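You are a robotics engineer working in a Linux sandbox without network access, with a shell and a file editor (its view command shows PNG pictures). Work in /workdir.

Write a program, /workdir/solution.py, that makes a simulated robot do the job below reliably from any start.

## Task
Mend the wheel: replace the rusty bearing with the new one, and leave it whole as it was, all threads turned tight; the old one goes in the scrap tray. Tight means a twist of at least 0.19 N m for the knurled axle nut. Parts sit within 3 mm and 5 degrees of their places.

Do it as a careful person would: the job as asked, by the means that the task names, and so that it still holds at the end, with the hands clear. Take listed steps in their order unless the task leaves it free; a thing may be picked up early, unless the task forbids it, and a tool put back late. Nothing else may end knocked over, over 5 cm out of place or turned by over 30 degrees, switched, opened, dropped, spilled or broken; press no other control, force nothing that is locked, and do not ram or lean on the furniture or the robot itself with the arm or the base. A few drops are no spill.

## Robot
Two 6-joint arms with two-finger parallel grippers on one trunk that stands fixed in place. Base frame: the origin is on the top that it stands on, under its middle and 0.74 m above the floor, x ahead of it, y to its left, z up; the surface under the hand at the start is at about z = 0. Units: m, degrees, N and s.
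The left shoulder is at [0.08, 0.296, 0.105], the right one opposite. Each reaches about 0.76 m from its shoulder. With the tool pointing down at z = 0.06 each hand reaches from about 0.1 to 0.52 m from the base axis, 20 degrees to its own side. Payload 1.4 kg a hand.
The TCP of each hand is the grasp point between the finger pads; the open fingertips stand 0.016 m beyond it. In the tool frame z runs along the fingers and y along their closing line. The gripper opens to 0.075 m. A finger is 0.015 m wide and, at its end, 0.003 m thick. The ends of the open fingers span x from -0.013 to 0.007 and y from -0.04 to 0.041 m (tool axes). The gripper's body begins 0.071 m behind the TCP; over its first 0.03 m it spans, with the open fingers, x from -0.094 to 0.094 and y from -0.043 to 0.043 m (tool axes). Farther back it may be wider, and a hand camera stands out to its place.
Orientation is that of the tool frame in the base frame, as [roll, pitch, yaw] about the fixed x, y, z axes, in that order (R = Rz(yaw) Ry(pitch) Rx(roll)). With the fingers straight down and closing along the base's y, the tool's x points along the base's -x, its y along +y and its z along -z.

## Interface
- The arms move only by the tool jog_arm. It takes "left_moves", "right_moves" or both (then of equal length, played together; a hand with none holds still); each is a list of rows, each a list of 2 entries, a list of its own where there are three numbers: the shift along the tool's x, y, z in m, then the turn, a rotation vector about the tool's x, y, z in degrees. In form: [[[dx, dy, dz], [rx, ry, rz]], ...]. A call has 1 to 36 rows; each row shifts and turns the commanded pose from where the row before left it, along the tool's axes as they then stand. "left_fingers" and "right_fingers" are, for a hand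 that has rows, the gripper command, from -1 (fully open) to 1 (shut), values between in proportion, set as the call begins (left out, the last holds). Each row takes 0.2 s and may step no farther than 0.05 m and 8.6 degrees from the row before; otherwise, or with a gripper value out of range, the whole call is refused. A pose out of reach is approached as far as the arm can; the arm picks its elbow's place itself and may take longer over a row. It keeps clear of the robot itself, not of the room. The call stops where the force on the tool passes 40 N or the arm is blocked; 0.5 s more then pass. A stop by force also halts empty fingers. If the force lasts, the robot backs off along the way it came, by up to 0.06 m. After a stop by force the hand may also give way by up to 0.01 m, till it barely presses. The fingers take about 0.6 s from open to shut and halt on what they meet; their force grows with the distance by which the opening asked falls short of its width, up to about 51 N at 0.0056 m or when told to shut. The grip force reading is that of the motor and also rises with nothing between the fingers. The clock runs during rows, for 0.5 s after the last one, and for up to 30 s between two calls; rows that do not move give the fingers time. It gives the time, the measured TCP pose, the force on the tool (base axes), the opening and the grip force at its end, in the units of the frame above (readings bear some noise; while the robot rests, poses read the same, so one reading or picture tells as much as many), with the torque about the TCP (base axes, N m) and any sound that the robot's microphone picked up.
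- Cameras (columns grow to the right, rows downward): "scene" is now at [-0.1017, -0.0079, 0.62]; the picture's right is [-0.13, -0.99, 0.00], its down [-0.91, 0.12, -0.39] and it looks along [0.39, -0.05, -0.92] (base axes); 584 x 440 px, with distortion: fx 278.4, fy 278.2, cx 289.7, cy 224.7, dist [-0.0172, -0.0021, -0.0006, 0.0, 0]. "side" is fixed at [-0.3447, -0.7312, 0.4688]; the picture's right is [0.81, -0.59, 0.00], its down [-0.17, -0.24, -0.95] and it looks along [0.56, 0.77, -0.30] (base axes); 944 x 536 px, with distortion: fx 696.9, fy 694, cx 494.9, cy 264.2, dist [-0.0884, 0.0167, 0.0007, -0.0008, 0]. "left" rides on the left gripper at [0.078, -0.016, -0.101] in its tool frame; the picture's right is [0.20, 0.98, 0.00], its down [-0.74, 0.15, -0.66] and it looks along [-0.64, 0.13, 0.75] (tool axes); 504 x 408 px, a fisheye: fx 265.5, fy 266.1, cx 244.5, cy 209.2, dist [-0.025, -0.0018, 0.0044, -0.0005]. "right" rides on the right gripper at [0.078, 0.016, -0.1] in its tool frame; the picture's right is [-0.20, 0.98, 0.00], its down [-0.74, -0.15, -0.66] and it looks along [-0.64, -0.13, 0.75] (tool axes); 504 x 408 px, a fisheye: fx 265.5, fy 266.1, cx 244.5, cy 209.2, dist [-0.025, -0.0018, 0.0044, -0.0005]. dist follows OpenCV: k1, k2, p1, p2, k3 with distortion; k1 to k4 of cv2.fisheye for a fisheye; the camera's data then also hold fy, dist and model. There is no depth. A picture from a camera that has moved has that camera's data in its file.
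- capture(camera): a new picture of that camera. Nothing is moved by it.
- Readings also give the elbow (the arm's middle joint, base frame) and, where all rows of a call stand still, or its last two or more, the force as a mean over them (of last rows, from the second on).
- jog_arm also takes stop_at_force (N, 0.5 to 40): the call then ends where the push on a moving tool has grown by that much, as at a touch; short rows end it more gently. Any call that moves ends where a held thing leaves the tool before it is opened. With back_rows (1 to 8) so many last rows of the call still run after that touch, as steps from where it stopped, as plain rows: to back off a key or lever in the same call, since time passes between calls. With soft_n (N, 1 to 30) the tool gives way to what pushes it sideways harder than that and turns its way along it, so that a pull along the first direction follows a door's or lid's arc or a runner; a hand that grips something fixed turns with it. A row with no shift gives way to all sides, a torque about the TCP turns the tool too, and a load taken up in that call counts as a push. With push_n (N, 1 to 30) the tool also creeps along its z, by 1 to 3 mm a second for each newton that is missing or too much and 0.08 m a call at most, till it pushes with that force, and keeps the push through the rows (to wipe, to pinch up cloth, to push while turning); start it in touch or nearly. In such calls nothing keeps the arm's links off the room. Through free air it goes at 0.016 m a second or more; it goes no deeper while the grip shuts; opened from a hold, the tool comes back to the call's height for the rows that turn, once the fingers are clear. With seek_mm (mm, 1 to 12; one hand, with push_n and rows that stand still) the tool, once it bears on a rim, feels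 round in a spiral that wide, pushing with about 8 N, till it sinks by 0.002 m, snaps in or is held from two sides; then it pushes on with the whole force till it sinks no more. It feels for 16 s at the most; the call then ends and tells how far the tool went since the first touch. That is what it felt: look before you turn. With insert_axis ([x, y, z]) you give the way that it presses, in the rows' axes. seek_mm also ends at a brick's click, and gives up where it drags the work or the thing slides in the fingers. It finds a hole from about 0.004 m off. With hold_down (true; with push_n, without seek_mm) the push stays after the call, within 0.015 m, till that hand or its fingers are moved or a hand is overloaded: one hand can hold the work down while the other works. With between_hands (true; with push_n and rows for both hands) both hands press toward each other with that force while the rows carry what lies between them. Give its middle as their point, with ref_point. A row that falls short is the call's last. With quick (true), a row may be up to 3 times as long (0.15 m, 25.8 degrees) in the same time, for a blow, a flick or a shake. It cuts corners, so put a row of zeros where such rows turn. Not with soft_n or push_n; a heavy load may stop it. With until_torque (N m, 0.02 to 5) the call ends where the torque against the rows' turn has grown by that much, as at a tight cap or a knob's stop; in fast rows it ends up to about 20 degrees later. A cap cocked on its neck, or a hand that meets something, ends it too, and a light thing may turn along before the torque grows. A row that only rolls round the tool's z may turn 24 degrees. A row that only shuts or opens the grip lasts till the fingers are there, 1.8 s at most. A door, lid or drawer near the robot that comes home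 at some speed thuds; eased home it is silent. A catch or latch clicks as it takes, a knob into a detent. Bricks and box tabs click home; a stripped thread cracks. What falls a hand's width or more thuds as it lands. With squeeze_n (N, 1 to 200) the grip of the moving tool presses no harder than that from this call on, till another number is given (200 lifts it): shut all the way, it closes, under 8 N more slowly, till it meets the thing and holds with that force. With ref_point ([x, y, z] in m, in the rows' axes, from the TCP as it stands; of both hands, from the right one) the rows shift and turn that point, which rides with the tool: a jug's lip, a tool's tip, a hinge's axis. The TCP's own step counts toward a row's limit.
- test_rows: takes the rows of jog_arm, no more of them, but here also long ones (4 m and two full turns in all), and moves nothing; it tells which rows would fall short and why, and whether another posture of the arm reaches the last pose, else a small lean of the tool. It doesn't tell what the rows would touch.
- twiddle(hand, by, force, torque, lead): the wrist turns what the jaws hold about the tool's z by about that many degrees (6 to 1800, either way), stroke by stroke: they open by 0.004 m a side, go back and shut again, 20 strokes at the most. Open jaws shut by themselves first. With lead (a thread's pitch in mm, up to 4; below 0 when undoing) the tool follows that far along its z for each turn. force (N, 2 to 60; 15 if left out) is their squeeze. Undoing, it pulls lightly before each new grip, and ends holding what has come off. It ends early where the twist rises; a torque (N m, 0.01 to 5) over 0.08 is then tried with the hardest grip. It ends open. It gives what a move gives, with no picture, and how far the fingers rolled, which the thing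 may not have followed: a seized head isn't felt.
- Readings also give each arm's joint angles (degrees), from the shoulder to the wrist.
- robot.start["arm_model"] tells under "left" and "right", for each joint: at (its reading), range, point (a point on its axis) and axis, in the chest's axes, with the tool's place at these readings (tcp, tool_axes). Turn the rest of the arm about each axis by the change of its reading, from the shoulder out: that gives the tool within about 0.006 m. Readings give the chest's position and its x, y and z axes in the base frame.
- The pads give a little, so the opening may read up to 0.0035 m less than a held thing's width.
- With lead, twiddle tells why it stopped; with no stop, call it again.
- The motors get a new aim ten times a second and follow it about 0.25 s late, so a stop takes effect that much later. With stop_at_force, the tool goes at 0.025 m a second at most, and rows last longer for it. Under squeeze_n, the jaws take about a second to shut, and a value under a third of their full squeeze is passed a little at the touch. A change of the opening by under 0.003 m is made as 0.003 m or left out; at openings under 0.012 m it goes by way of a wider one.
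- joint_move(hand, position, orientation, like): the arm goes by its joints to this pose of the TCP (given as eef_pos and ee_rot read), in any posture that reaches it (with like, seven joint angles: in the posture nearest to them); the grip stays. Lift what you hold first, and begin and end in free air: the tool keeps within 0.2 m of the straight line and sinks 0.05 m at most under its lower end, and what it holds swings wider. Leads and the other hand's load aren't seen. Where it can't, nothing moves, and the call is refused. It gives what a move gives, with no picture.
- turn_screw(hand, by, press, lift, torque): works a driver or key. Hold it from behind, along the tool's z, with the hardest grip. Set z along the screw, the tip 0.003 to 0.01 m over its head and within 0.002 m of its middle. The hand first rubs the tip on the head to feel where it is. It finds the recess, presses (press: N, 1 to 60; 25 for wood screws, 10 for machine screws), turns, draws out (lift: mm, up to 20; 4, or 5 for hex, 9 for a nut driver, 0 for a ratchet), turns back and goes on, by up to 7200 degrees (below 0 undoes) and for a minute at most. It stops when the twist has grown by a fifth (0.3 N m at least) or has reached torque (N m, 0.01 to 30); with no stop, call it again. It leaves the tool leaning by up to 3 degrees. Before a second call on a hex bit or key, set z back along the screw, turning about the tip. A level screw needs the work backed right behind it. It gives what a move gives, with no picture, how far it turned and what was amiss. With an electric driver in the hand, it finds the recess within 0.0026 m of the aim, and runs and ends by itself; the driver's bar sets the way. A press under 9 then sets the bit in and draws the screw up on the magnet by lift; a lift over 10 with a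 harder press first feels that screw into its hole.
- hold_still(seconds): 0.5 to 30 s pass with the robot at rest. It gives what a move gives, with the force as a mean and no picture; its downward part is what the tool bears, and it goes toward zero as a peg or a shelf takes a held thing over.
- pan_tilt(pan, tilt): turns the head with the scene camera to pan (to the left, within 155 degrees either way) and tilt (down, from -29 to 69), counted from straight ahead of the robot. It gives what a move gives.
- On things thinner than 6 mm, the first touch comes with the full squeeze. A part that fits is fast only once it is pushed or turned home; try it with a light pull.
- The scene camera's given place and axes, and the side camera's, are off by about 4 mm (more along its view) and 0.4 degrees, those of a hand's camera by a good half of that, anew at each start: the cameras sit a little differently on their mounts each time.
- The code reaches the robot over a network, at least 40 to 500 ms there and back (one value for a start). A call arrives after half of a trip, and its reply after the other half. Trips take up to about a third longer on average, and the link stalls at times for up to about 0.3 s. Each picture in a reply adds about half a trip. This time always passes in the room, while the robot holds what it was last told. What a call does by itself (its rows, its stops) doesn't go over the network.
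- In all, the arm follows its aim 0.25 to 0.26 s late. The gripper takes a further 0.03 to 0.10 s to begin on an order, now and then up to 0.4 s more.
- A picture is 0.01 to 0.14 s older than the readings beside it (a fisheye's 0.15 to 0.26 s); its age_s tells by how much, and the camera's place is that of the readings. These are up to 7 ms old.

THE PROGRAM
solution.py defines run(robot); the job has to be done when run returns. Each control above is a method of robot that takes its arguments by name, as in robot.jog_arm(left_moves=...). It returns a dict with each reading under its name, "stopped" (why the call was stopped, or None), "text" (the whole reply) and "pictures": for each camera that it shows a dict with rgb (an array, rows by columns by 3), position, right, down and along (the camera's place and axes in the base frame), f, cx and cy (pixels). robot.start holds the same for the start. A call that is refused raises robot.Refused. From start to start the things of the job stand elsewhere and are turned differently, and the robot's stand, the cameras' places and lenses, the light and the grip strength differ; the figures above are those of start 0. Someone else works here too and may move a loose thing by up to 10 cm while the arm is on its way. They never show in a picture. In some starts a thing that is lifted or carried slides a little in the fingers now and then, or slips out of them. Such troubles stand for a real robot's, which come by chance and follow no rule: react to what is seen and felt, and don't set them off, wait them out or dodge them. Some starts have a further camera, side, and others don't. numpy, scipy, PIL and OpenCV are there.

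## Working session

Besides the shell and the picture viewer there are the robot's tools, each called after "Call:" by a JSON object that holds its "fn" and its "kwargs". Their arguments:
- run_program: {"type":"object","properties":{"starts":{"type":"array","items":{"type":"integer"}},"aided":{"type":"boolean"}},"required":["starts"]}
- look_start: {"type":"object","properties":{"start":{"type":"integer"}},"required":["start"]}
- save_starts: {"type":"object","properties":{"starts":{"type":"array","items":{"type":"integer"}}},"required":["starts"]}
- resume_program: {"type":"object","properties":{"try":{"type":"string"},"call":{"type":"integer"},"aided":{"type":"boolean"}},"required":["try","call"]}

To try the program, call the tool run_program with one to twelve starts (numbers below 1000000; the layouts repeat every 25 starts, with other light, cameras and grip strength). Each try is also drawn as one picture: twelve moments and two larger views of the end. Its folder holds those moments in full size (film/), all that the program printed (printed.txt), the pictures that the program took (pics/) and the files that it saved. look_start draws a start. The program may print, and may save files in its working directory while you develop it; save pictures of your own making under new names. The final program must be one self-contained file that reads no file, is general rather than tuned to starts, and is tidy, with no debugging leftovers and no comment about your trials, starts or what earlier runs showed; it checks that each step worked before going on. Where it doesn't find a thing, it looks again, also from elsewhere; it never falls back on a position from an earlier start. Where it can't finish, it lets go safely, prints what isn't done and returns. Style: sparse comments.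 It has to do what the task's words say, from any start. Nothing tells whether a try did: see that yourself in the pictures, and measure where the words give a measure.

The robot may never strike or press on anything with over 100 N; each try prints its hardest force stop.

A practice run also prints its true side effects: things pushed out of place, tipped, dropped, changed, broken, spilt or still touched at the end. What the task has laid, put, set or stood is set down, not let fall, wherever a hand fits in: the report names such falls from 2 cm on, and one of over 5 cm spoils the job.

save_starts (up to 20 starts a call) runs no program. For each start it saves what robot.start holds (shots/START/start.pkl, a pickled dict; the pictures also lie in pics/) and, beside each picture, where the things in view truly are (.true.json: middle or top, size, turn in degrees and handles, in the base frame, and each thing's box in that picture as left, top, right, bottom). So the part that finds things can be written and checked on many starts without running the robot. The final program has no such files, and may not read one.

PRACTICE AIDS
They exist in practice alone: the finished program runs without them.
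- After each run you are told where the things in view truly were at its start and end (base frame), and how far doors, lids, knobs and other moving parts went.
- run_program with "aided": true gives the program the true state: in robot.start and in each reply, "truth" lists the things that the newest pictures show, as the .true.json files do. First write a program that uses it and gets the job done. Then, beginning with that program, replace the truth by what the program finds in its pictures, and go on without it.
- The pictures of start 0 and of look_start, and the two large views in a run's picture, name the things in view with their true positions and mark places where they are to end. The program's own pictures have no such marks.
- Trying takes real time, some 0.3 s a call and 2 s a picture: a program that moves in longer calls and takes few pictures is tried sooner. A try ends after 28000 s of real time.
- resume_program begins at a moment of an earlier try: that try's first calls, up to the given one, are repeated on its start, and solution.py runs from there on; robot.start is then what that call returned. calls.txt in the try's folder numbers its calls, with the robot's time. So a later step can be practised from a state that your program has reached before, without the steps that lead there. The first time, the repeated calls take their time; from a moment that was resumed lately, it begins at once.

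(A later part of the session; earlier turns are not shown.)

```bash
cd /workdir && cat src/c_see.py
```

```text
# Seeing

WOOD = np.array([0.16, -0.2])


def tint(rgb):
    return np.log((rgb[..., ::2] + 6) / (rgb[..., 1:2] + 6))


def balance(colour, true_tint):
    u, v = np.exp(np.clip(true_tint - tint(colour), -0.25, 0.25))
    return np.array([u, 1, v], np.float32)


def materials(rgb):
    """How much each colour is like each material."""
    (u, v), top = np.moveaxis(tint(rgb), -1, 0), rgb.max(-1)
    grey = ramp(u - v, 0.33, 0.15) * ramp(np.abs(u), 0.3, 0.15) * ramp(v - u, 0.45, 0.2)
    red = ramp(u + np.minimum(v, 0), 0.15, 0.45)
    return np.stack([
        red,
        np.maximum(ramp(top, 130, 70) * grey, ramp(top, 42, 26) * (1 - red)),
        ramp(top, 60, 120) * grey,
        ramp(v - u, 0.1, 0.45),
        ramp(v, -0.4, -0.7) * ramp(u + v, 0.1, -0.2),
        ramp(u, -0.14, -0.3) * ramp(v, 0.2, 0.05),
        ramp(u + v, -0.03, 0.06) * ramp(u, 0.0, 0.06) * ramp(u, 0.65, 0.45),
        0 * u], -1)


class View:
    def __init__(self, pic, gain=1.0):
        self.rgb = cv2.GaussianBlur(np.asarray(pic['rgb'], np.float32) * gain, (0, 0), 0.6)
        self.eye = np.array(pic['position'], float)
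        self.R = Rotation.from_matrix(np.column_stack([pic['right'], pic['down'], pic['along']])).as_matrix()
        self.f = np.array([pic['f'], pic.get('fy', pic['f'])])
        self.c = np.array([pic['cx'], pic['cy']])
        self.k = np.r_[pic.get('dist', []), np.zeros(5)][:5]
        self.fisheye = pic.get('model') == 'fisheye'
        self.hidden = np.zeros(self.rgb.shape[:2], np.uint8)

    def carry(self, p, R):
        self.eye, self.R = p + R @ self.eye, R @ self.R

    def distort(self, x):
        k, r2 = self.k, np.minimum((x ** 2).sum(-1, keepdims=True), 3.0)
        if self.fisheye:
            return x * (1 + r2 * (k[0] + r2 * (k[1] + r2 * (k[2] + r2 * k[3]))))
        p = k[[3, 2]]
        return x * (1 + r2 * (k[0] + r2 * (k[1] + r2 * k[4])) + 2 * (x @ p)[..., None]) + r2 * p

    def project(self, P):
        X = (P - self.eye) @ self.R
        if self.fisheye:
            r = norm(X[..., :2], axis=-1, keepdims=True) + 1e-12
            x = X[..., :2] / r * np.minimum(np.arctan2(r, X[..., 2:]), 1.6)
        else:
            x = X[..., :2] / np.maximum(X[..., 2:], 1e-3)
        return self.distort(x) * self.f + self.c

    def pixel(self, p):
        return norm(p - self.eye) / self.f[0]

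    def rays(self, uv):
        x = y = (uv - self.c) / self.f
        for _ in range(6):
            x = x + y - self.distort(x)
        t = norm(x, axis=-1, keepdims=True) + 1e-12
        d = np.concatenate([x * np.sin(t) / t, np.cos(t)] if self.fisheye else [x, 1 + 0 * t], -1)
        return unit(d) @ self.R.T

    def sample(self, uv, image=None):
        u, v = np.moveaxis(uv.astype(np.float32), -1, 0)
        return cv2.remap(self.rgb if image is None else image, u, v, cv2.INTER_LINEAR, borderMode=cv2.BORDER_REPLICATE)

    def usable(self, uv):
        h, w = self.hidden.shape
        ok = (uv > 3).all(-1) & (uv < [w - 4, h - 4]).all(-1)
        if self.fisheye:
            ok &= norm((uv - self.c) / self.f, axis=-1) < 0.95
        ij = np.rint(uv * ok[..., None]).astype(int)
        return ok & (self.hidden[ij[..., 1], ij[..., 0]] == 0)

    def hide(self, P):
        hull = cv2.convexHull(np.rint(self.project(P)).astype(np.int32))
        cv2.fillConvexPoly(self.hidden, hull, 1)
        cv2.polylines(self.hidden, [hull], True, 1, 5)


def level_grid(half, step):
    a = step * np.arange(-int(half / step), int(half / step) + 1)
    return np.stack(np.meshgrid(a, a, [0.0], indexing='ij'), -1)[:, :, 0]


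class Plan:
    """A picture redrawn from above, on the level of the point centre."""

    def __init__(self, view, centre, half, step):
        self.points, self.step = centre + level_grid(half, step), step
        uv = view.project(self.points)
        self.rgb, self.seen = view.sample(uv), view.usable(uv).astype(np.float32)
        self.like = materials(self.rgb)

    def mean(self, values, mask):
        total, count = (cv2.filter2D(np.float32(x), -1, np.float32(mask), borderType=cv2.BORDER_CONSTANT)
                        for x in (values * self.seen, self.seen))
        return total / np.maximum(count, 0.6 * mask.sum())

    def match(self, labels):
        """How well a pattern of materials fits around each point."""
        kinds = np.unique(labels[labels < NONE])
        return np.mean([self.mean(self.like[..., m], labels == m) - self.mean(self.like[..., m], (labels != m) & (labels < OUTSIDE))
                        for m in kinds], axis=0)

    def rounds(self, shape, count=4):
        """The likeliest places of an upright shape, with their scores."""
        grid = level_grid(shape.radius + 0.012, self.step)
        t, labels = shape.cast(10 * UP, unit(grid.reshape(-1, 3) - 10 * UP))
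        labels = np.where(np.isfinite(t), labels, NONE).reshape(grid.shape[:2])
        score, found = self.match(np.where(norm(grid, axis=-1) > shape.radius + 0.012, OUTSIDE, labels)), []
        for _ in range(count):
            place = self.points.reshape(-1, 3)[score.argmax()]
            found.append((score.max(), place * LEVEL))
            score = np.where(norm(self.points - place, axis=-1) < 1.5 * shape.radius, -1, score)
        return found

    def oblong(self, material, half, band, yaws):
        """The best place and yaw of a rectangle; band is the other-coloured margin behind, ahead and at the sides."""
        grid, best = level_grid(norm(half) + 1.5 * max(band), self.step), (-1, None, None)
        for yaw in yaws:
            x, y = grid @ toward(yaw), np.abs(grid @ toward(yaw + 90))
            around = (x > -half[0] - band[0]) & (x < half[0] + band[1]) & (y < half[1] + band[2])
            score = self.match(np.where((np.abs(x) < half[0]) & (y < half[1]), material, np.where(around, NONE, OUTSIDE)))
            if score.max() > best[0]:
                best = score.max(), self.points.reshape(-1, 3)[score.argmax()] * LEVEL, yaw
        return best


def cast(view, bodies, uv):
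    d = view.rays(uv)
    t, m = np.full(len(d), np.inf), np.full(len(d), NONE)
    for body in bodies:
        tb, mb = body.cast(view.eye, d)
        m, t = np.where(tb < t, mb, m), np.minimum(t, tb)
    return t, m


def borders(view, body, others, creases):
    """The body's visible borders: points, normals in the picture and the materials on both sides.
    Creases are the edges that have the same material on both sides."""
    P, T = body.contour(view.eye, 3 * view.pixel(body.centre))
    uv = view.project(P)
    n = unit(view.project(P + 1e-4 * T) - uv + 1e-12)[:, ::-1] * [1, -1]
    P, uv, n = (x[view.usable(uv)] for x in (P, uv, n))
    bodies = [body, *others]
    (ta, a), (tb, b) = (cast(view, bodies, uv + s * n) for s in (-0.15, 0.15))
    depth = norm(P - view.eye, axis=1) - np.minimum(ta, tb)
    keep = np.where(a != b, depth < 0.004, creases & (depth < 0.001))
    P, uv, n, a, b = (x[keep] for x in (P, uv, n, a, b))
    keep = (cast(view, bodies, uv - 2 * n)[1] == a) & (cast(view, bodies, uv + 2 * n)[1] == b)
    return [x[keep] for x in (P, n, a, b)]


def find_steps(view, uv, n, a, b, reach):
    """The offset along each normal to the best step from material a to b, and how clear that is."""
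    t = np.arange(-reach - 3, reach + 3.25, 0.5)
    colour = view.sample(uv[:, None] + t[:, None] * n[:, None])
    like, row = materials(colour), np.arange(len(uv))
    side = like[row, :, a] - like[row, :, b]
    k = np.arange(6, len(t) - 6)
    step, shading = (sum(x[:, k - s] - x[:, k + s] for s in (2, 3, 4)) for x in (side, np.log(colour.max(-1) + 10)))
    step = step / np.where((a == NONE) | (b == NONE), 3, 4.5)[:, None]
    step[a == b] = (0.7 * np.abs(shading) * np.maximum(like[row, :, a][:, k], (a == NONE)[:, None]))[a == b].clip(0, 0.7)
    root = np.sqrt(colour + 4)
    change = norm(root[:, 2:] - root[:, :-2], axis=2)
    best = (np.maximum(step, 0) * np.sqrt(change[:, k - 1]) * (1 - 0.5 * (t[k] / reach) ** 2)).argmax(1)
    profile = colour[row[:, None], k[best, None] + np.arange(-4, 5)]
    jump = profile[:, -1] - profile[:, 0]
    slope = np.maximum((np.diff(profile, axis=1) * jump[:, None]).sum(2), 0) ** 2 + 1e-9
    offset = t[k[best]] + slope @ (np.arange(-3.5, 4) * 0.5) / slope.sum(1)
    return offset, ramp(step[row, best], 0.1, 0.5) * ramp(norm(jump, axis=1), 6, 20)


def track(view, body, others=(), reaches=(12, 6, 3, 2, 2), loose=0.01, lean=4.0, creases=False):
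    """Fits the body's place and axis to the picture; returns the share of its borders that were found."""
    centre0, axis0 = body.centre, body.axis
    F = frame(axis0)[:, :2]
    prior = 1 / np.r_[[loose] * 3, [np.radians(lean)] * 2] ** 2
    TRACKS.append(trace(view, body, others, reaches, loose, lean))  #DEV
    for reach in reaches:
        P, n, a, b = borders(view, body, others, creases)
        if len(P) < 12:
            return 0.0
        uv = view.project(P)
        offset, clear = find_steps(view, uv, n, a, b, reach)
        moves = [*np.eye(3)] + [np.cross(w, P - body.centre) for w in F.T]
        J = np.column_stack([((view.project(P + 1e-5 * m) - uv) * n).sum(1) / 1e-5 for m in moves])
        drift = np.r_[body.centre - centre0, np.cross(axis0, body.axis) @ F]
        x = np.zeros(5)
        for scale in np.geomspace(reach, max(0.4, reach / 8), 8):
            w = clear / (1 + ((offset - J @ x) / scale) ** 2) ** 2 / max(1, scale) ** 2 * min(1, 100 / len(P))
            information = J.T @ (J * w[:, None]) + np.diag(prior)
            x = np.linalg.solve(information, J.T @ (w * offset) - prior * drift)
        centre = body.centre + x[:3]
        body.axis = unit(rotv(F @ x[3:]) @ body.axis)
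        body.foot = centre - body.middle * body.axis
    T = np.eye(5)
    T[3:, 3:] = np.cross(F.T, body.axis).T[:2]
    body.spread = T @ np.linalg.inv(information) @ T.T
    view.last = (P, uv, n, a, b, offset, clear, offset - J @ x)  #DEV
    whole = creases * 2.5 * body.shapes[0][0].radius / view.pixel(body.centre)
    return float(clear @ (np.abs(offset - J @ x) < 1.0)) / max(len(P), whole)


def leaning(lean, heading):
    return np.cos(np.radians(lean)) * UP + np.sin(np.radians(lean)) * toward(heading)


def tumble(view, part, middle, axes, others, **options):
    """The different fits of the part around that point, beginning from each of the axes, as (quality, body)."""
    fits, height = [], part.shape.height
    for axis in axes:
        seen = part.body(middle - height / 2 * axis, axis)
        quality = track(view, seen, others, creases=True, **options)
        if part not in (NUT, CAP) and seen.axis[2] < 0:
            seen = part.body(seen.at(height), -seen.axis)
        if not any(better >= quality and other.axis @ seen.axis > 0.98 for better, other in fits):
            fits.append((quality, seen))
    return fits
```

```bash
cd /workdir && cat src/d_arm.py src/z_dev.py
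```

```text
# The arms

STILL = [[0, 0, 0], [0, 0, 0]]
WIDEST = 0.075
STIFFNESS = np.array([80.0, 80, 80, 40, 10, 10])
LAG = np.array([0, 0, 0, 0.5, 0.5, 0.5])
PAD = np.array([-0.002, 0, 0.01])
# The hand in tool axes, in mm; a finger's y counts from its inner face.
FINGER = np.array([(5, 0, 16), (5, 3, 16), (-4.4, 0, 16), (-4.4, 3, 16), (7, 0, -11), (7, 7, -11), (-28, 0, -11),
                   (-28, 7, -11), (7, 16, -32), (-46, 0, -32), (-46, 16, -32), (7, 25, -54), (-64, 25, -54),
                   (7, 0, -71), (7, 25, -71), (-79, 0, -71), (-79, 25, -71)]) / 1000
FINGERTIP = np.array([(6.9, 5.4, -6), (4.9, 3, 16), (4.9, 0, 16), (-4.4, 0, 16), (-18.2, 0, 0)]) / 1000
RAIL = np.array([(7, y, z) for y in (-50, 50) for z in (-64, -110)]) / 1000
HAND_BALLS = np.array([(*(34 * toward(a) + [-44, 0, -88]), 18) for a in range(0, 360, 45)]
                      + [(-44, 0, z, 45) for z in (-130, -180, -230)] + [(75, 0, -112, 32), (30, 0, -125, 20)]) / 1000


def pinch(part, tilt, aside=0.0, higher=0.0):
    """The part in tool axes, as a hand with that tilt should hold it."""
    axis = tool(0, tilt).T @ UP
    return part.body(PAD + [0, aside, 0] - (part.grip + higher) * axis, axis)


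def tilt_of(hold):
    return np.degrees(np.arctan2(-hold.axis[0], -hold.axis[2]))


def propped(part, hold, tilt):
    """An upright stand-in for the held part, to set it down on its rim with the hand at that tilt."""
    axis, half = tool(0, tilt).T @ UP, part.shape.height / 2
    cos, sin = hold.axis @ axis, norm(np.cross(hold.axis, axis))
    return part.body(hold.at(half) - ((part.shape.a - [0, half]) @ [sin, -cos]).max() * axis, axis)


def stand(hold, foot, R):
    """The tool pose near R that stands what is held upright on foot."""
    R = rotv(np.cross(R @ hold.axis, UP)) @ R
    return foot - R @ hold.foot, R


def eased(length, step):
    """Shares of a way, row by row, with a soft start and end."""
    n = int(np.ceil(length / step - 1e-6))
    paces = np.array([0.5] + [1] * (n - 1) + [0.4, 0.1] if n > 1 else [1])
    return np.cumsum(paces) / paces.sum()


def on_finger(points, gap, side):
    return (points + [0, gap / 2, 0]) * [1, side, 1]


class Arm:
    """Poses are true ones: they come from the read joints plus offsets that the hand camera learns, site by site."""

    def __init__(self, robot, name):
        self.robot, self.name = robot, name
        self.chain = Chain(robot.start['arm_model'][name], np.array(robot.start['chest position']))
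        self.base = self.chain.points[0] * LEVEL
        self.offset = np.radians([0, 0.5, 0.5, 1.0, 0, 0])
        self.spread = np.diag(np.radians([2.5, 1.2, 1.2, 2.5, 2.0, 2.0]) ** 2)
        self.site, self.sites = 'axle', {}
        self.friction = np.radians([[0.35, 0.7, 0.65, 0.6, 0.55, 0.46], [0.43, 1.0, 1.0, 0.5, 0.64, 0.54]])
        self.gain, self.camera_shift = 1.0, np.zeros(3)
        self.part = self.hold = None
        self.load, self.width, self.unsure, self.heard = 0.0, 0.0, False, ''
        self.read(robot.start)
        self.aim = self.lead = self.learnt_at = self.q

    def read(self, reply):
        value = {key[len(self.name) + 1:]: np.array(v) for key, v in reply.items() if key.startswith(self.name + '_')}
        self.reading = value['eef_pos'], Rotation.from_euler('xyz', value['ee_rot'], degrees=True).as_matrix()
        self.q = self.chain.inverse(*self.reading, np.radians(value['joint angles'])[self.chain.used])
        self.gap, self.twist = float(value['finger_gap']), value['moment'][2]
        self.heard += ' '.join(line for line in reply.get('text', '').split('\n') if 'heard' in line)
        self.reply = reply  #DEV

    @property
    def pose(self):
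        return self.chain.forward(self.q + self.offset)[:2]

    @property
    def held(self):
        return self.hold.carried(*self.pose)

    def heading(self, p):
        return heading_of(p - self.base)

    def swung(self, q):
        return np.degrees(q[0]) * np.sign(self.chain.axes[0, 2])

    def perch(self, heading, radius=0.21):
        """Joint positions with the hand high up, at that heading and radius from the arm's base."""
        pose = self.base + [radius, 0, 0.213], tool(0, 14)
        q = self.chain.inverse(*pose, self.chain.guess(*pose))
        return np.r_[np.radians(heading) * np.sign(self.chain.axes[0, 2]), q[1:]]

    def gate(self, heading):
        """A perch on the way to that heading, well away from the trunk."""
        side = np.sign(self.base[1])
        return self.perch(side * max(side * heading, -25), 0.19)

    def solve(self, pose, near=None):
        q = self.chain.inverse(*pose, self.chain.guess(*pose) if near is None else near + self.offset)
        return None if q is None else q - self.offset

    def slack(self, *poses):
        return min(self.chain.slack(self.solve(pose)) for pose in poses)

    def balls(self, q, gap=None):
        """The wrist, the hand and, unless a gap is given, what it holds, as balls (x, y, z, radius)."""
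        fingers = np.vstack([on_finger(FINGER, gap or self.gap, side) for side in (-1, 1)])
        balls = [HAND_BALLS, np.c_[fingers, np.full(len(fingers), 0.001)]]
        if self.part and not gap:
            r = self.part.shape.height / 2
            rim = np.array([toward(a) for a in range(0, 360, 30)]) @ frame(self.hold.axis).T
            balls.append(np.c_[self.hold.at(r) + rim * (self.part.shape.radius - 0.8 * r), np.full(len(rim), r)])
        balls = np.vstack(balls)
        p, R, points, axes = self.chain.links(q + self.offset)
        motor = points[4] + 0.04 * axes[4] * np.sign(axes[4] @ (points[4] - points[5]))
        return np.vstack([np.c_[p + balls[:, :3] @ R.T, balls[:, 3]], np.c_[[points[3], motor], [0.04, 0.036]]])

    def passes(self, path, then=()):
        """Whether the robot would follow these joint positions without meeting itself."""
        aims = self.aims([*path, *then])[0]
        picks = np.unique(np.linspace(0, len(path) - 1, 36 - len(then)).round().astype(int))
        rows = self.rows([aims[i] for i in picks] + aims[len(path):], np.inf)[0]
        return 'short' not in self.robot.test_rows(**{self.name + '_moves': rows})['text']

    def anchor(self):
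        """Makes the commanded pose a known one."""
        p, R = self.reading
        self.aim = self.lead = self.q
        angles = Rotation.from_matrix(R).as_euler('xyz', degrees=True)
        self.read(self.robot.joint_move(hand=self.name, position=p.tolist(), orientation=angles.tolist()))

    def jog(self, rows, opening=None, **options):
        """Returns whether the rows ran out, rather than ending on the torque asked for."""
        if opening is not None:
            options[self.name + '_fingers'] = float(np.clip(1 - 2 * opening / WIDEST, -1, 1))
        reply = self.robot.jog_arm(**{self.name + '_moves': rows}, **options)
        self.read(reply)
        stop = reply['stopped'] or ''
        note(self, reply)  #DEV
        if stop or 'out of reach' in reply['text']:
            self.aim = self.lead = self.q
        if self.part and self.gap < max(self.width - 0.008, 0.005):
            raise Slipped(f'the {self.part.name} slipped out')
        if (stop and 'torque grew' not in stop) or 'out of reach' in reply['text']:
            raise Trouble(stop or f'the {self.name} arm fell short')
        return not stop

    def fingers(self, opening):
        self.jog([STILL] * 2, opening)

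    def rows(self, aims, scale=1):
        """The rows to these aims and the aim that they end in. The robot rounds rows, so the remainder is carried on."""
        rows, last, aims = [], self.aim, list(aims)
        p0, R0 = self.chain.forward(last)[:2]
        while aims:
            p, R = self.chain.forward(aims[0])[:2]
            shift, turn = (R0.T @ (p - p0)).round(4), np.degrees(logr(R0.T @ R)).round(1)
            if norm(shift) > 0.049 * scale or norm(turn) > 8.5 * scale:
                aims.insert(0, (last + aims[0]) / 2)
            else:
                rows.append([shift.tolist(), turn.tolist()])
                p0, R0, last = p0 + R0 @ shift, R0 @ rotv(np.radians(turn)), aims.pop(0)
        end = self.chain.inverse(p0, R0, last)
        return rows, last if end is None else end

    def aims(self, path, push=0.0):
        """What to command for these joint positions: the aims lead by the joints' friction, lag and sag."""
        aims, lead, last, way = [], self.lead, self.q, np.zeros(6)
        for q in path:
            step = q - last
            moving = np.abs(step) > np.radians(0.025)
            way = np.where(moving, step + way * (way * step > 0), way)
            last = np.where(moving, q, last)
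            lead = np.where(moving, q + np.where(step > 0, self.friction[0], -self.friction[1]), lead)
            sag = self.chain.forward(q)[2][2] * (self.load - push) / STIFFNESS
            aims.append(np.clip(lead + sag + LAG * step, self.chain.low + 0.003, self.chain.high - 0.003))
        return aims, lead, way

    def drive(self, path, push=0.0, free=0.0, **options):
        """Follows joint positions; a move through free air corrects the friction by the share free of its error."""
        if any(self.chain.slack(q) < -4 for q in path):
            raise Trouble(f'the {self.name} arm cannot reach that far')
        q0 = self.q  #DEV
        aims, self.lead, way = self.aims([*path, path[-1]], push)
        rows, self.aim = self.rows(aims, 3 if options.get('quick') else 1)
        rows.append(STILL)
        finished = all(self.jog(rows[i:i + 36], **options) for i in range(0, len(rows), 36))
        DRIVES.append((self.name, DEV['clock'], q0, path[-1], way, self.aim, self.q, free, self.load, push, self.friction, finished, self.part and self.part.name))  #DEV
        if free:
            short = np.clip(path[-1] - self.q, -0.01, 0.01) * free
            self.friction = np.clip(self.friction + [short * (way > 0), -short * (way < 0)], 0.001, 0.03)
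        return finished

    def follow(self, poses, **options):
        path = [self.q]
        for pose in poses:
            path.append(self.solve(pose, path[-1]))
            if path[-1] is None:
                raise Trouble(f'the {self.name} arm cannot reach that far')
        return self.drive(path[1:], **options)

    def move(self, pose, step=0.015, **options):
        (p0, R0), (p, R) = self.pose, pose
        turn = logr(R0.T @ R)
        shares = eased(max(norm(p - p0) / step, np.degrees(norm(turn)) / 4), 1)
        return self.follow([(p0 + s * (p - p0), R0 @ rotv(s * turn)) for s in shares], **options)

    def settle(self, pose, within, **options):
        """Moves, and again until the hand is that close to the pose."""
        self.move(pose, **options)
        for _ in range(2):
            log('  settle', (self.pose[0] - pose[0]) * 1000, np.degrees(logr(self.pose[1] @ pose[1].T)))  #DEV
            if norm(self.pose[0] - pose[0]) < within:
                break
            self.move(pose, free=0.6)

    def rise(self, height, **options):
        """Goes straight up, as far toward that height of the TCP as the arm reaches."""
        p, R = self.pose
        for z in np.arange(height, p[2], -0.01):
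            if self.chain.slack(self.solve((p * LEVEL + z * UP, R), self.q)) > 1:
                return self.move((p * LEVEL + z * UP, R), **options)

    def let_go(self, opening):
        self.part = self.hold = None
        self.load, self.lead = 0.0, self.q
        rows, self.aim = self.rows([self.q])
        self.jog(rows)
        self.fingers(opening)

    def hand_view(self, pic):
        """The picture with its camera in tool axes."""
        view, (p, R) = View(pic, self.gain), self.reading
        view.carry(self.camera_shift - R.T @ p, R.T)
        return view

    def glance(self):
        return self.hand_view(self.robot.capture(camera=self.name)['pictures'][self.name])

    def look(self):
        view = self.glance()
        for side in (-1, 1):
            finger = on_finger(FINGER, self.gap, side)
            view.hide(finger[:8])
            view.hide(finger[4:])
        view.hide(RAIL)
        view.carry(*self.pose)
        return view

    def check_camera(self, views):
        """Learns from the open grey fingers where the camera really sits, and its colour cast."""
        view, steps = views[-1], np.arange(-13, 13.1, 0.25)
        shifts = np.stack(np.meshgrid(steps, steps), -1).reshape(-1, 2)
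        glow = np.mean([np.log(np.maximum(v.rgb[..., 0] - 0.5 * v.rgb[..., 2], 0) + 15) for v in views], axis=0)
        found, slopes, backs = [], [], []
        for side in (-1, 1):
            corners, counts = on_finger(FINGERTIP, self.gap, side), (14, 3, 4, 12)
            T = np.repeat(np.diff(corners, axis=0), counts, axis=0)
            P = np.repeat(corners[:-1], counts, axis=0) + T * np.concatenate([(np.arange(n) + 0.5) / n for n in counts])[:, None]
            uv = view.project(P)
            n = unit(view.project(P + 0.01 * T) - uv)[:, ::-1] * [-side, side]
            outside, inside = (view.sample(uv + shifts[:, None] + s * n, glow) for s in (1, -1))
            found.append(shifts[np.clip(outside - inside, -0.3, 0.5).mean(1).argmax()])
            tip = on_finger(np.array([0.004, 0.001, 0.01]), self.gap, side)
            slopes.append((view.project(tip + 1e-5 * np.eye(3)) - view.project(tip)).T / 1e-5)
            backs += [on_finger(np.array([0.007, y, z]), self.gap, side) for y in (0.008, 0.014) for z in (-0.04, -0.05, -0.06)]
        J, found = np.vstack(slopes), np.concatenate(found)
        shift = np.linalg.lstsq(J, found, rcond=None)[0]
        log(self.name, 'camera', shift * 1000, 'res %.2f' % np.abs(J @ shift - found).max())  #DEV
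        if np.abs(J @ shift - found).max() < 1.5:
            self.camera_shift = -shift
        greys = [v.sample(view.project(np.array([backs])))[0] for v in views]
        self.gain = balance(np.median(np.vstack(greys), axis=0), 0.0)

    def work_at(self, site):
        if site != self.site:
            self.sites[self.site] = self.offset, self.spread, self.learnt_at
            self.offset, self.spread, self.learnt_at = self.sites.get(site, self.sites[self.site])
            self.site = site

    def learn(self, seen, known, play=0.0002):
        """Shifts the offsets so that what was seen lies where it is known to be, within play; returns it in that place."""
        gone = np.degrees(np.abs(self.q - self.learnt_at))
        spread = self.spread + np.diag(np.radians(0.05 + 0.1 * np.tanh(gone) + 0.008 * gone.max()) ** 2)
        noise = seen.spread + np.diag(np.square([play, play, 0.0002, 0.003, 0.003]))
        seen, start = seen.within(*self.pose), self.offset
        for _ in range(3):
            p, R, J = self.chain.forward(self.q + self.offset)
            body = seen.carried(p, R)
            H = np.vstack([J[:3] + np.cross(J[3:].T, body.centre - p).T, np.cross(J[3:].T, body.axis).T[:2]])
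            miss = np.r_[known.centre - body.centre, (known.axis - body.axis)[:2]]
            K = spread @ H.T @ np.linalg.inv(H @ spread @ H.T + noise)
            self.offset = start + K @ (miss + H @ (self.offset - start))
        self.spread, self.learnt_at = (np.eye(6) - K @ H) @ spread, self.q
        return seen.carried(*self.pose)




import pickle, time, base64
np.set_printoptions(precision=1, suppress=True, linewidth=220)
DEV = dict(calls=0, pics=0, clock=0.0, truth=[], t0=time.time(), resume=__RESUME__, model=__MODEL__, stop=__STOP__, only=__ONLY__, undo=__UNDO__)
TRACKS, DRIVES = [], []
NAMES = {'rusty bearing': 'rusty', 'new bearing': 'bearing', 'outer bearing': 'bearing', 'wheel': 'sack truck wheel', 'collar': 'spacer', 'nut': 'knurled', 'cap': 'hub cap'}
PARTS = {p.name: p for p in (RUSTY, SPARE, WHEEL, OUTER, COLLAR, NUT, CAP)}
SHAPES = {id(p.shape): p.name for p in PARTS.values()}
SHAPES.update({id(AXLE): 'axle', id(STAND): 'stand'})


def log(*a):
    print('%4.0f' % DEV['clock'], *a)


def log_fit(tag, q, seen, known):
    log('  fit', tag, 'q=%.2f' % q, (seen.centre - known.centre) * 1000, np.degrees((seen.axis - known.axis)[:2]), 'pic', DEV['pics'])


def note(arm, reply):
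    extra = [l for l in reply['text'].split('\n') if not l.startswith(('left_', 'right_', 'chest', 'head', 'clock')) and 'allow a turn' not in l and 'stops so far' not in l and l.strip()]
    if extra: log('  !!', *extra, 'gap %.1f' % (arm.gap * 1000))
    if arm.part and abs(arm.gap - DEV.get('gap', 0)) > 0.0005 and DEV.get('part') is arm.part: log('  gap change %.1f -> %.1f' % (DEV['gap'] * 1000, arm.gap * 1000), reply[arm.name + '_grasp_force'])
    DEV['gap'], DEV['part'] = arm.gap, arm.part


def true_place(arm, part):
    if not DEV['truth']: return ''
    arm.robot.capture(camera=arm.name)
    T = [t for t in DEV['truth'] if t['name'].startswith(NAMES[part.name]) and 'centre' in t]
    if not T: return 'TRUE ?'
    t = min(T, key=lambda t: norm(np.array(t['centre']) - arm.pose[0]))
    return 'TRUE %s t%s y%.0f' % (((np.array(t['centre']) - part.shape.height / 2 * UP) * 1000).round().astype(int), t['tilt'], t['yaw'])


def pack(b):
    return [(SHAPES[id(s)], z) for s, z in b.shapes], b.foot.copy(), b.axis.copy()


def trace(view, body, others, reaches, loose, lean):
    if TRACKS and TRACKS[-1]['pic'] == DEV['pics'] and lean in (20, 8): return TRACKS.pop()
    return dict(pic=DEV['pics'], eye=view.eye, R=view.R, hidden=np.packbits(view.hidden), gain=DEV.get('gain'), body=pack(body), others=[pack(o) for o in others], args=(reaches, loose, lean), truth=DEV['truth'])


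class Spy:
    def __init__(self, robot):
        self.robot, self.Refused = robot, robot.Refused
        self.start = dict(robot.start)
        self.start.setdefault('arm_model', DEV['model'])

    def __getattr__(self, name):
        def call(**k):
            r = getattr(self.robot, name)(**k)
            DEV['calls'] += 1; DEV['pics'] += len(r.get('pictures') or {}); DEV['clock'] = r.get('clock', DEV['clock'])
            if r.get('pictures') and 'truth' in r: DEV['truth'] = r['truth']
            if name == 'capture' and k['camera'] in ('left', 'right'): DEV['gain'] = getattr(DEV['job'], k['camera']).gain
            return r
        return call


def dump():
    import zlib
    pickle.dump(DRIVES, open('drives.pkl', 'wb'))
    open('tracks.pkl', 'wb').write(zlib.compress(pickle.dumps(TRACKS)))


def drop_test(job, part, count):
    rng = np.random.default_rng(int(DEV['clock'] * 1000))
    for n in range(count):
        todo = [rng.uniform(0.005, 0.09) * toward(rng.uniform(-10, 150))]
        def put(arm, part):
            if not todo: return job.park(arm, part)
            if job.askew(arm, arm.hold):
                job.park(arm, part); job.take(arm, part, True)
            log('DROP before', part.name, true_place(arm, part))
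            job.over_axle(arm)
            arm.move(stand(arm.hold, job.axle + todo.pop() + 0.16 * UP, arm.pose[1]))
            arm.fingers(0.07); arm.fingers(0.07)
            arm.robot.capture(camera='scene')
            T = [t for t in DEV['truth'] if t['name'].startswith(NAMES[part.name])]
            log('DROP', part.name, 'from', (arm.held.foot - job.axle) * 1000, 'to', [(((np.array(t['centre']) - job.axle) * 1000).round(), t['tilt']) for t in T], 'pic', DEV['pics'])
            raise Slipped('test drop')
        try:
            job.shift(job.left, part, put)
            log('DROP recovered')
        except Trouble as e:
            log('DROP FAILED', e); job.rest(job.right); job.rest(job.left); dump()
            return


def skip_step(job, i, name):
    DEV['job'] = job
    keys = ('offset', 'spread', 'site', 'sites', 'friction', 'gain', 'camera_shift', 'aim', 'lead', 'learnt_at')
    if DEV['resume']:
        s = pickle.loads(base64.b64decode(DEV['resume']))
        if i < s['step']: return True
        DEV['resume'] = None; DEV['calls'] = s['calls']
        for arm in (job.left, job.right): arm.__dict__.update(s[arm.name])
        job.__dict__.update(s['job']); job.stack = [PARTS[n] for n in s['stack']]; job.place = {PARTS[n]: f for n, f in s['place'].items()}
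        for n, f in s['floor'].items():
            plan = Plan.__new__(Plan); centre, plan.step, seen, bare = f; plan.points = centre + level_grid(0.35, plan.step); plan.seen = np.float32(seen); job.floor[n] = plan, bare
    if DEV['only'] and i > 0:
        if i == 1:
            job.rest(job.left); job.take(job.right, SPARE, True); job.over_axle(job.right); job.check_hold(job.right)
        return True
    if DEV['undo'] and 2 <= i <= 5: drop_test(job, [CAP, NUT, COLLAR, OUTER][i - 2], DEV['undo'])
    if DEV['stop'] is not None and i >= DEV['stop']: return True
    s = dict(step=i, calls=DEV['calls'], stack=[p.name for p in job.stack], place={p.name: f for p, f in job.place.items()},
             job={k: v for k, v in job.__dict__.items() if k not in ('robot', 'left', 'right', 'stack', 'place', 'floor', 'fallen')},
             floor={n: (f[0].points.mean((0, 1)), f[0].step, f[0].seen > 0, f[1]) for n, f in job.floor.items()})
    for arm in (job.left, job.right): s[arm.name] = {k: arm.__dict__[k] for k in keys}
    pickle.dump(s, open('ck%02d.pkl' % i, 'wb')); dump()
    log('=== step', i, name, 'call', DEV['calls'], 'real %.0f' % (time.time() - DEV['t0']))
    return False


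_run = run


def run(robot):
    import sys, io, traceback
    out, sys.stdout = sys.stdout, io.StringIO()
    try:
        _run(Spy(robot))
    except Exception:
        print(traceback.format_exc())
    finally:
        text, sys.stdout = sys.stdout.getvalue(), out
        dump(); open('log.txt', 'w').write(text)
        print('\n'.join(l[:100] for l in text.splitlines() if not l[:4].strip().isdigit())[-400:])
```

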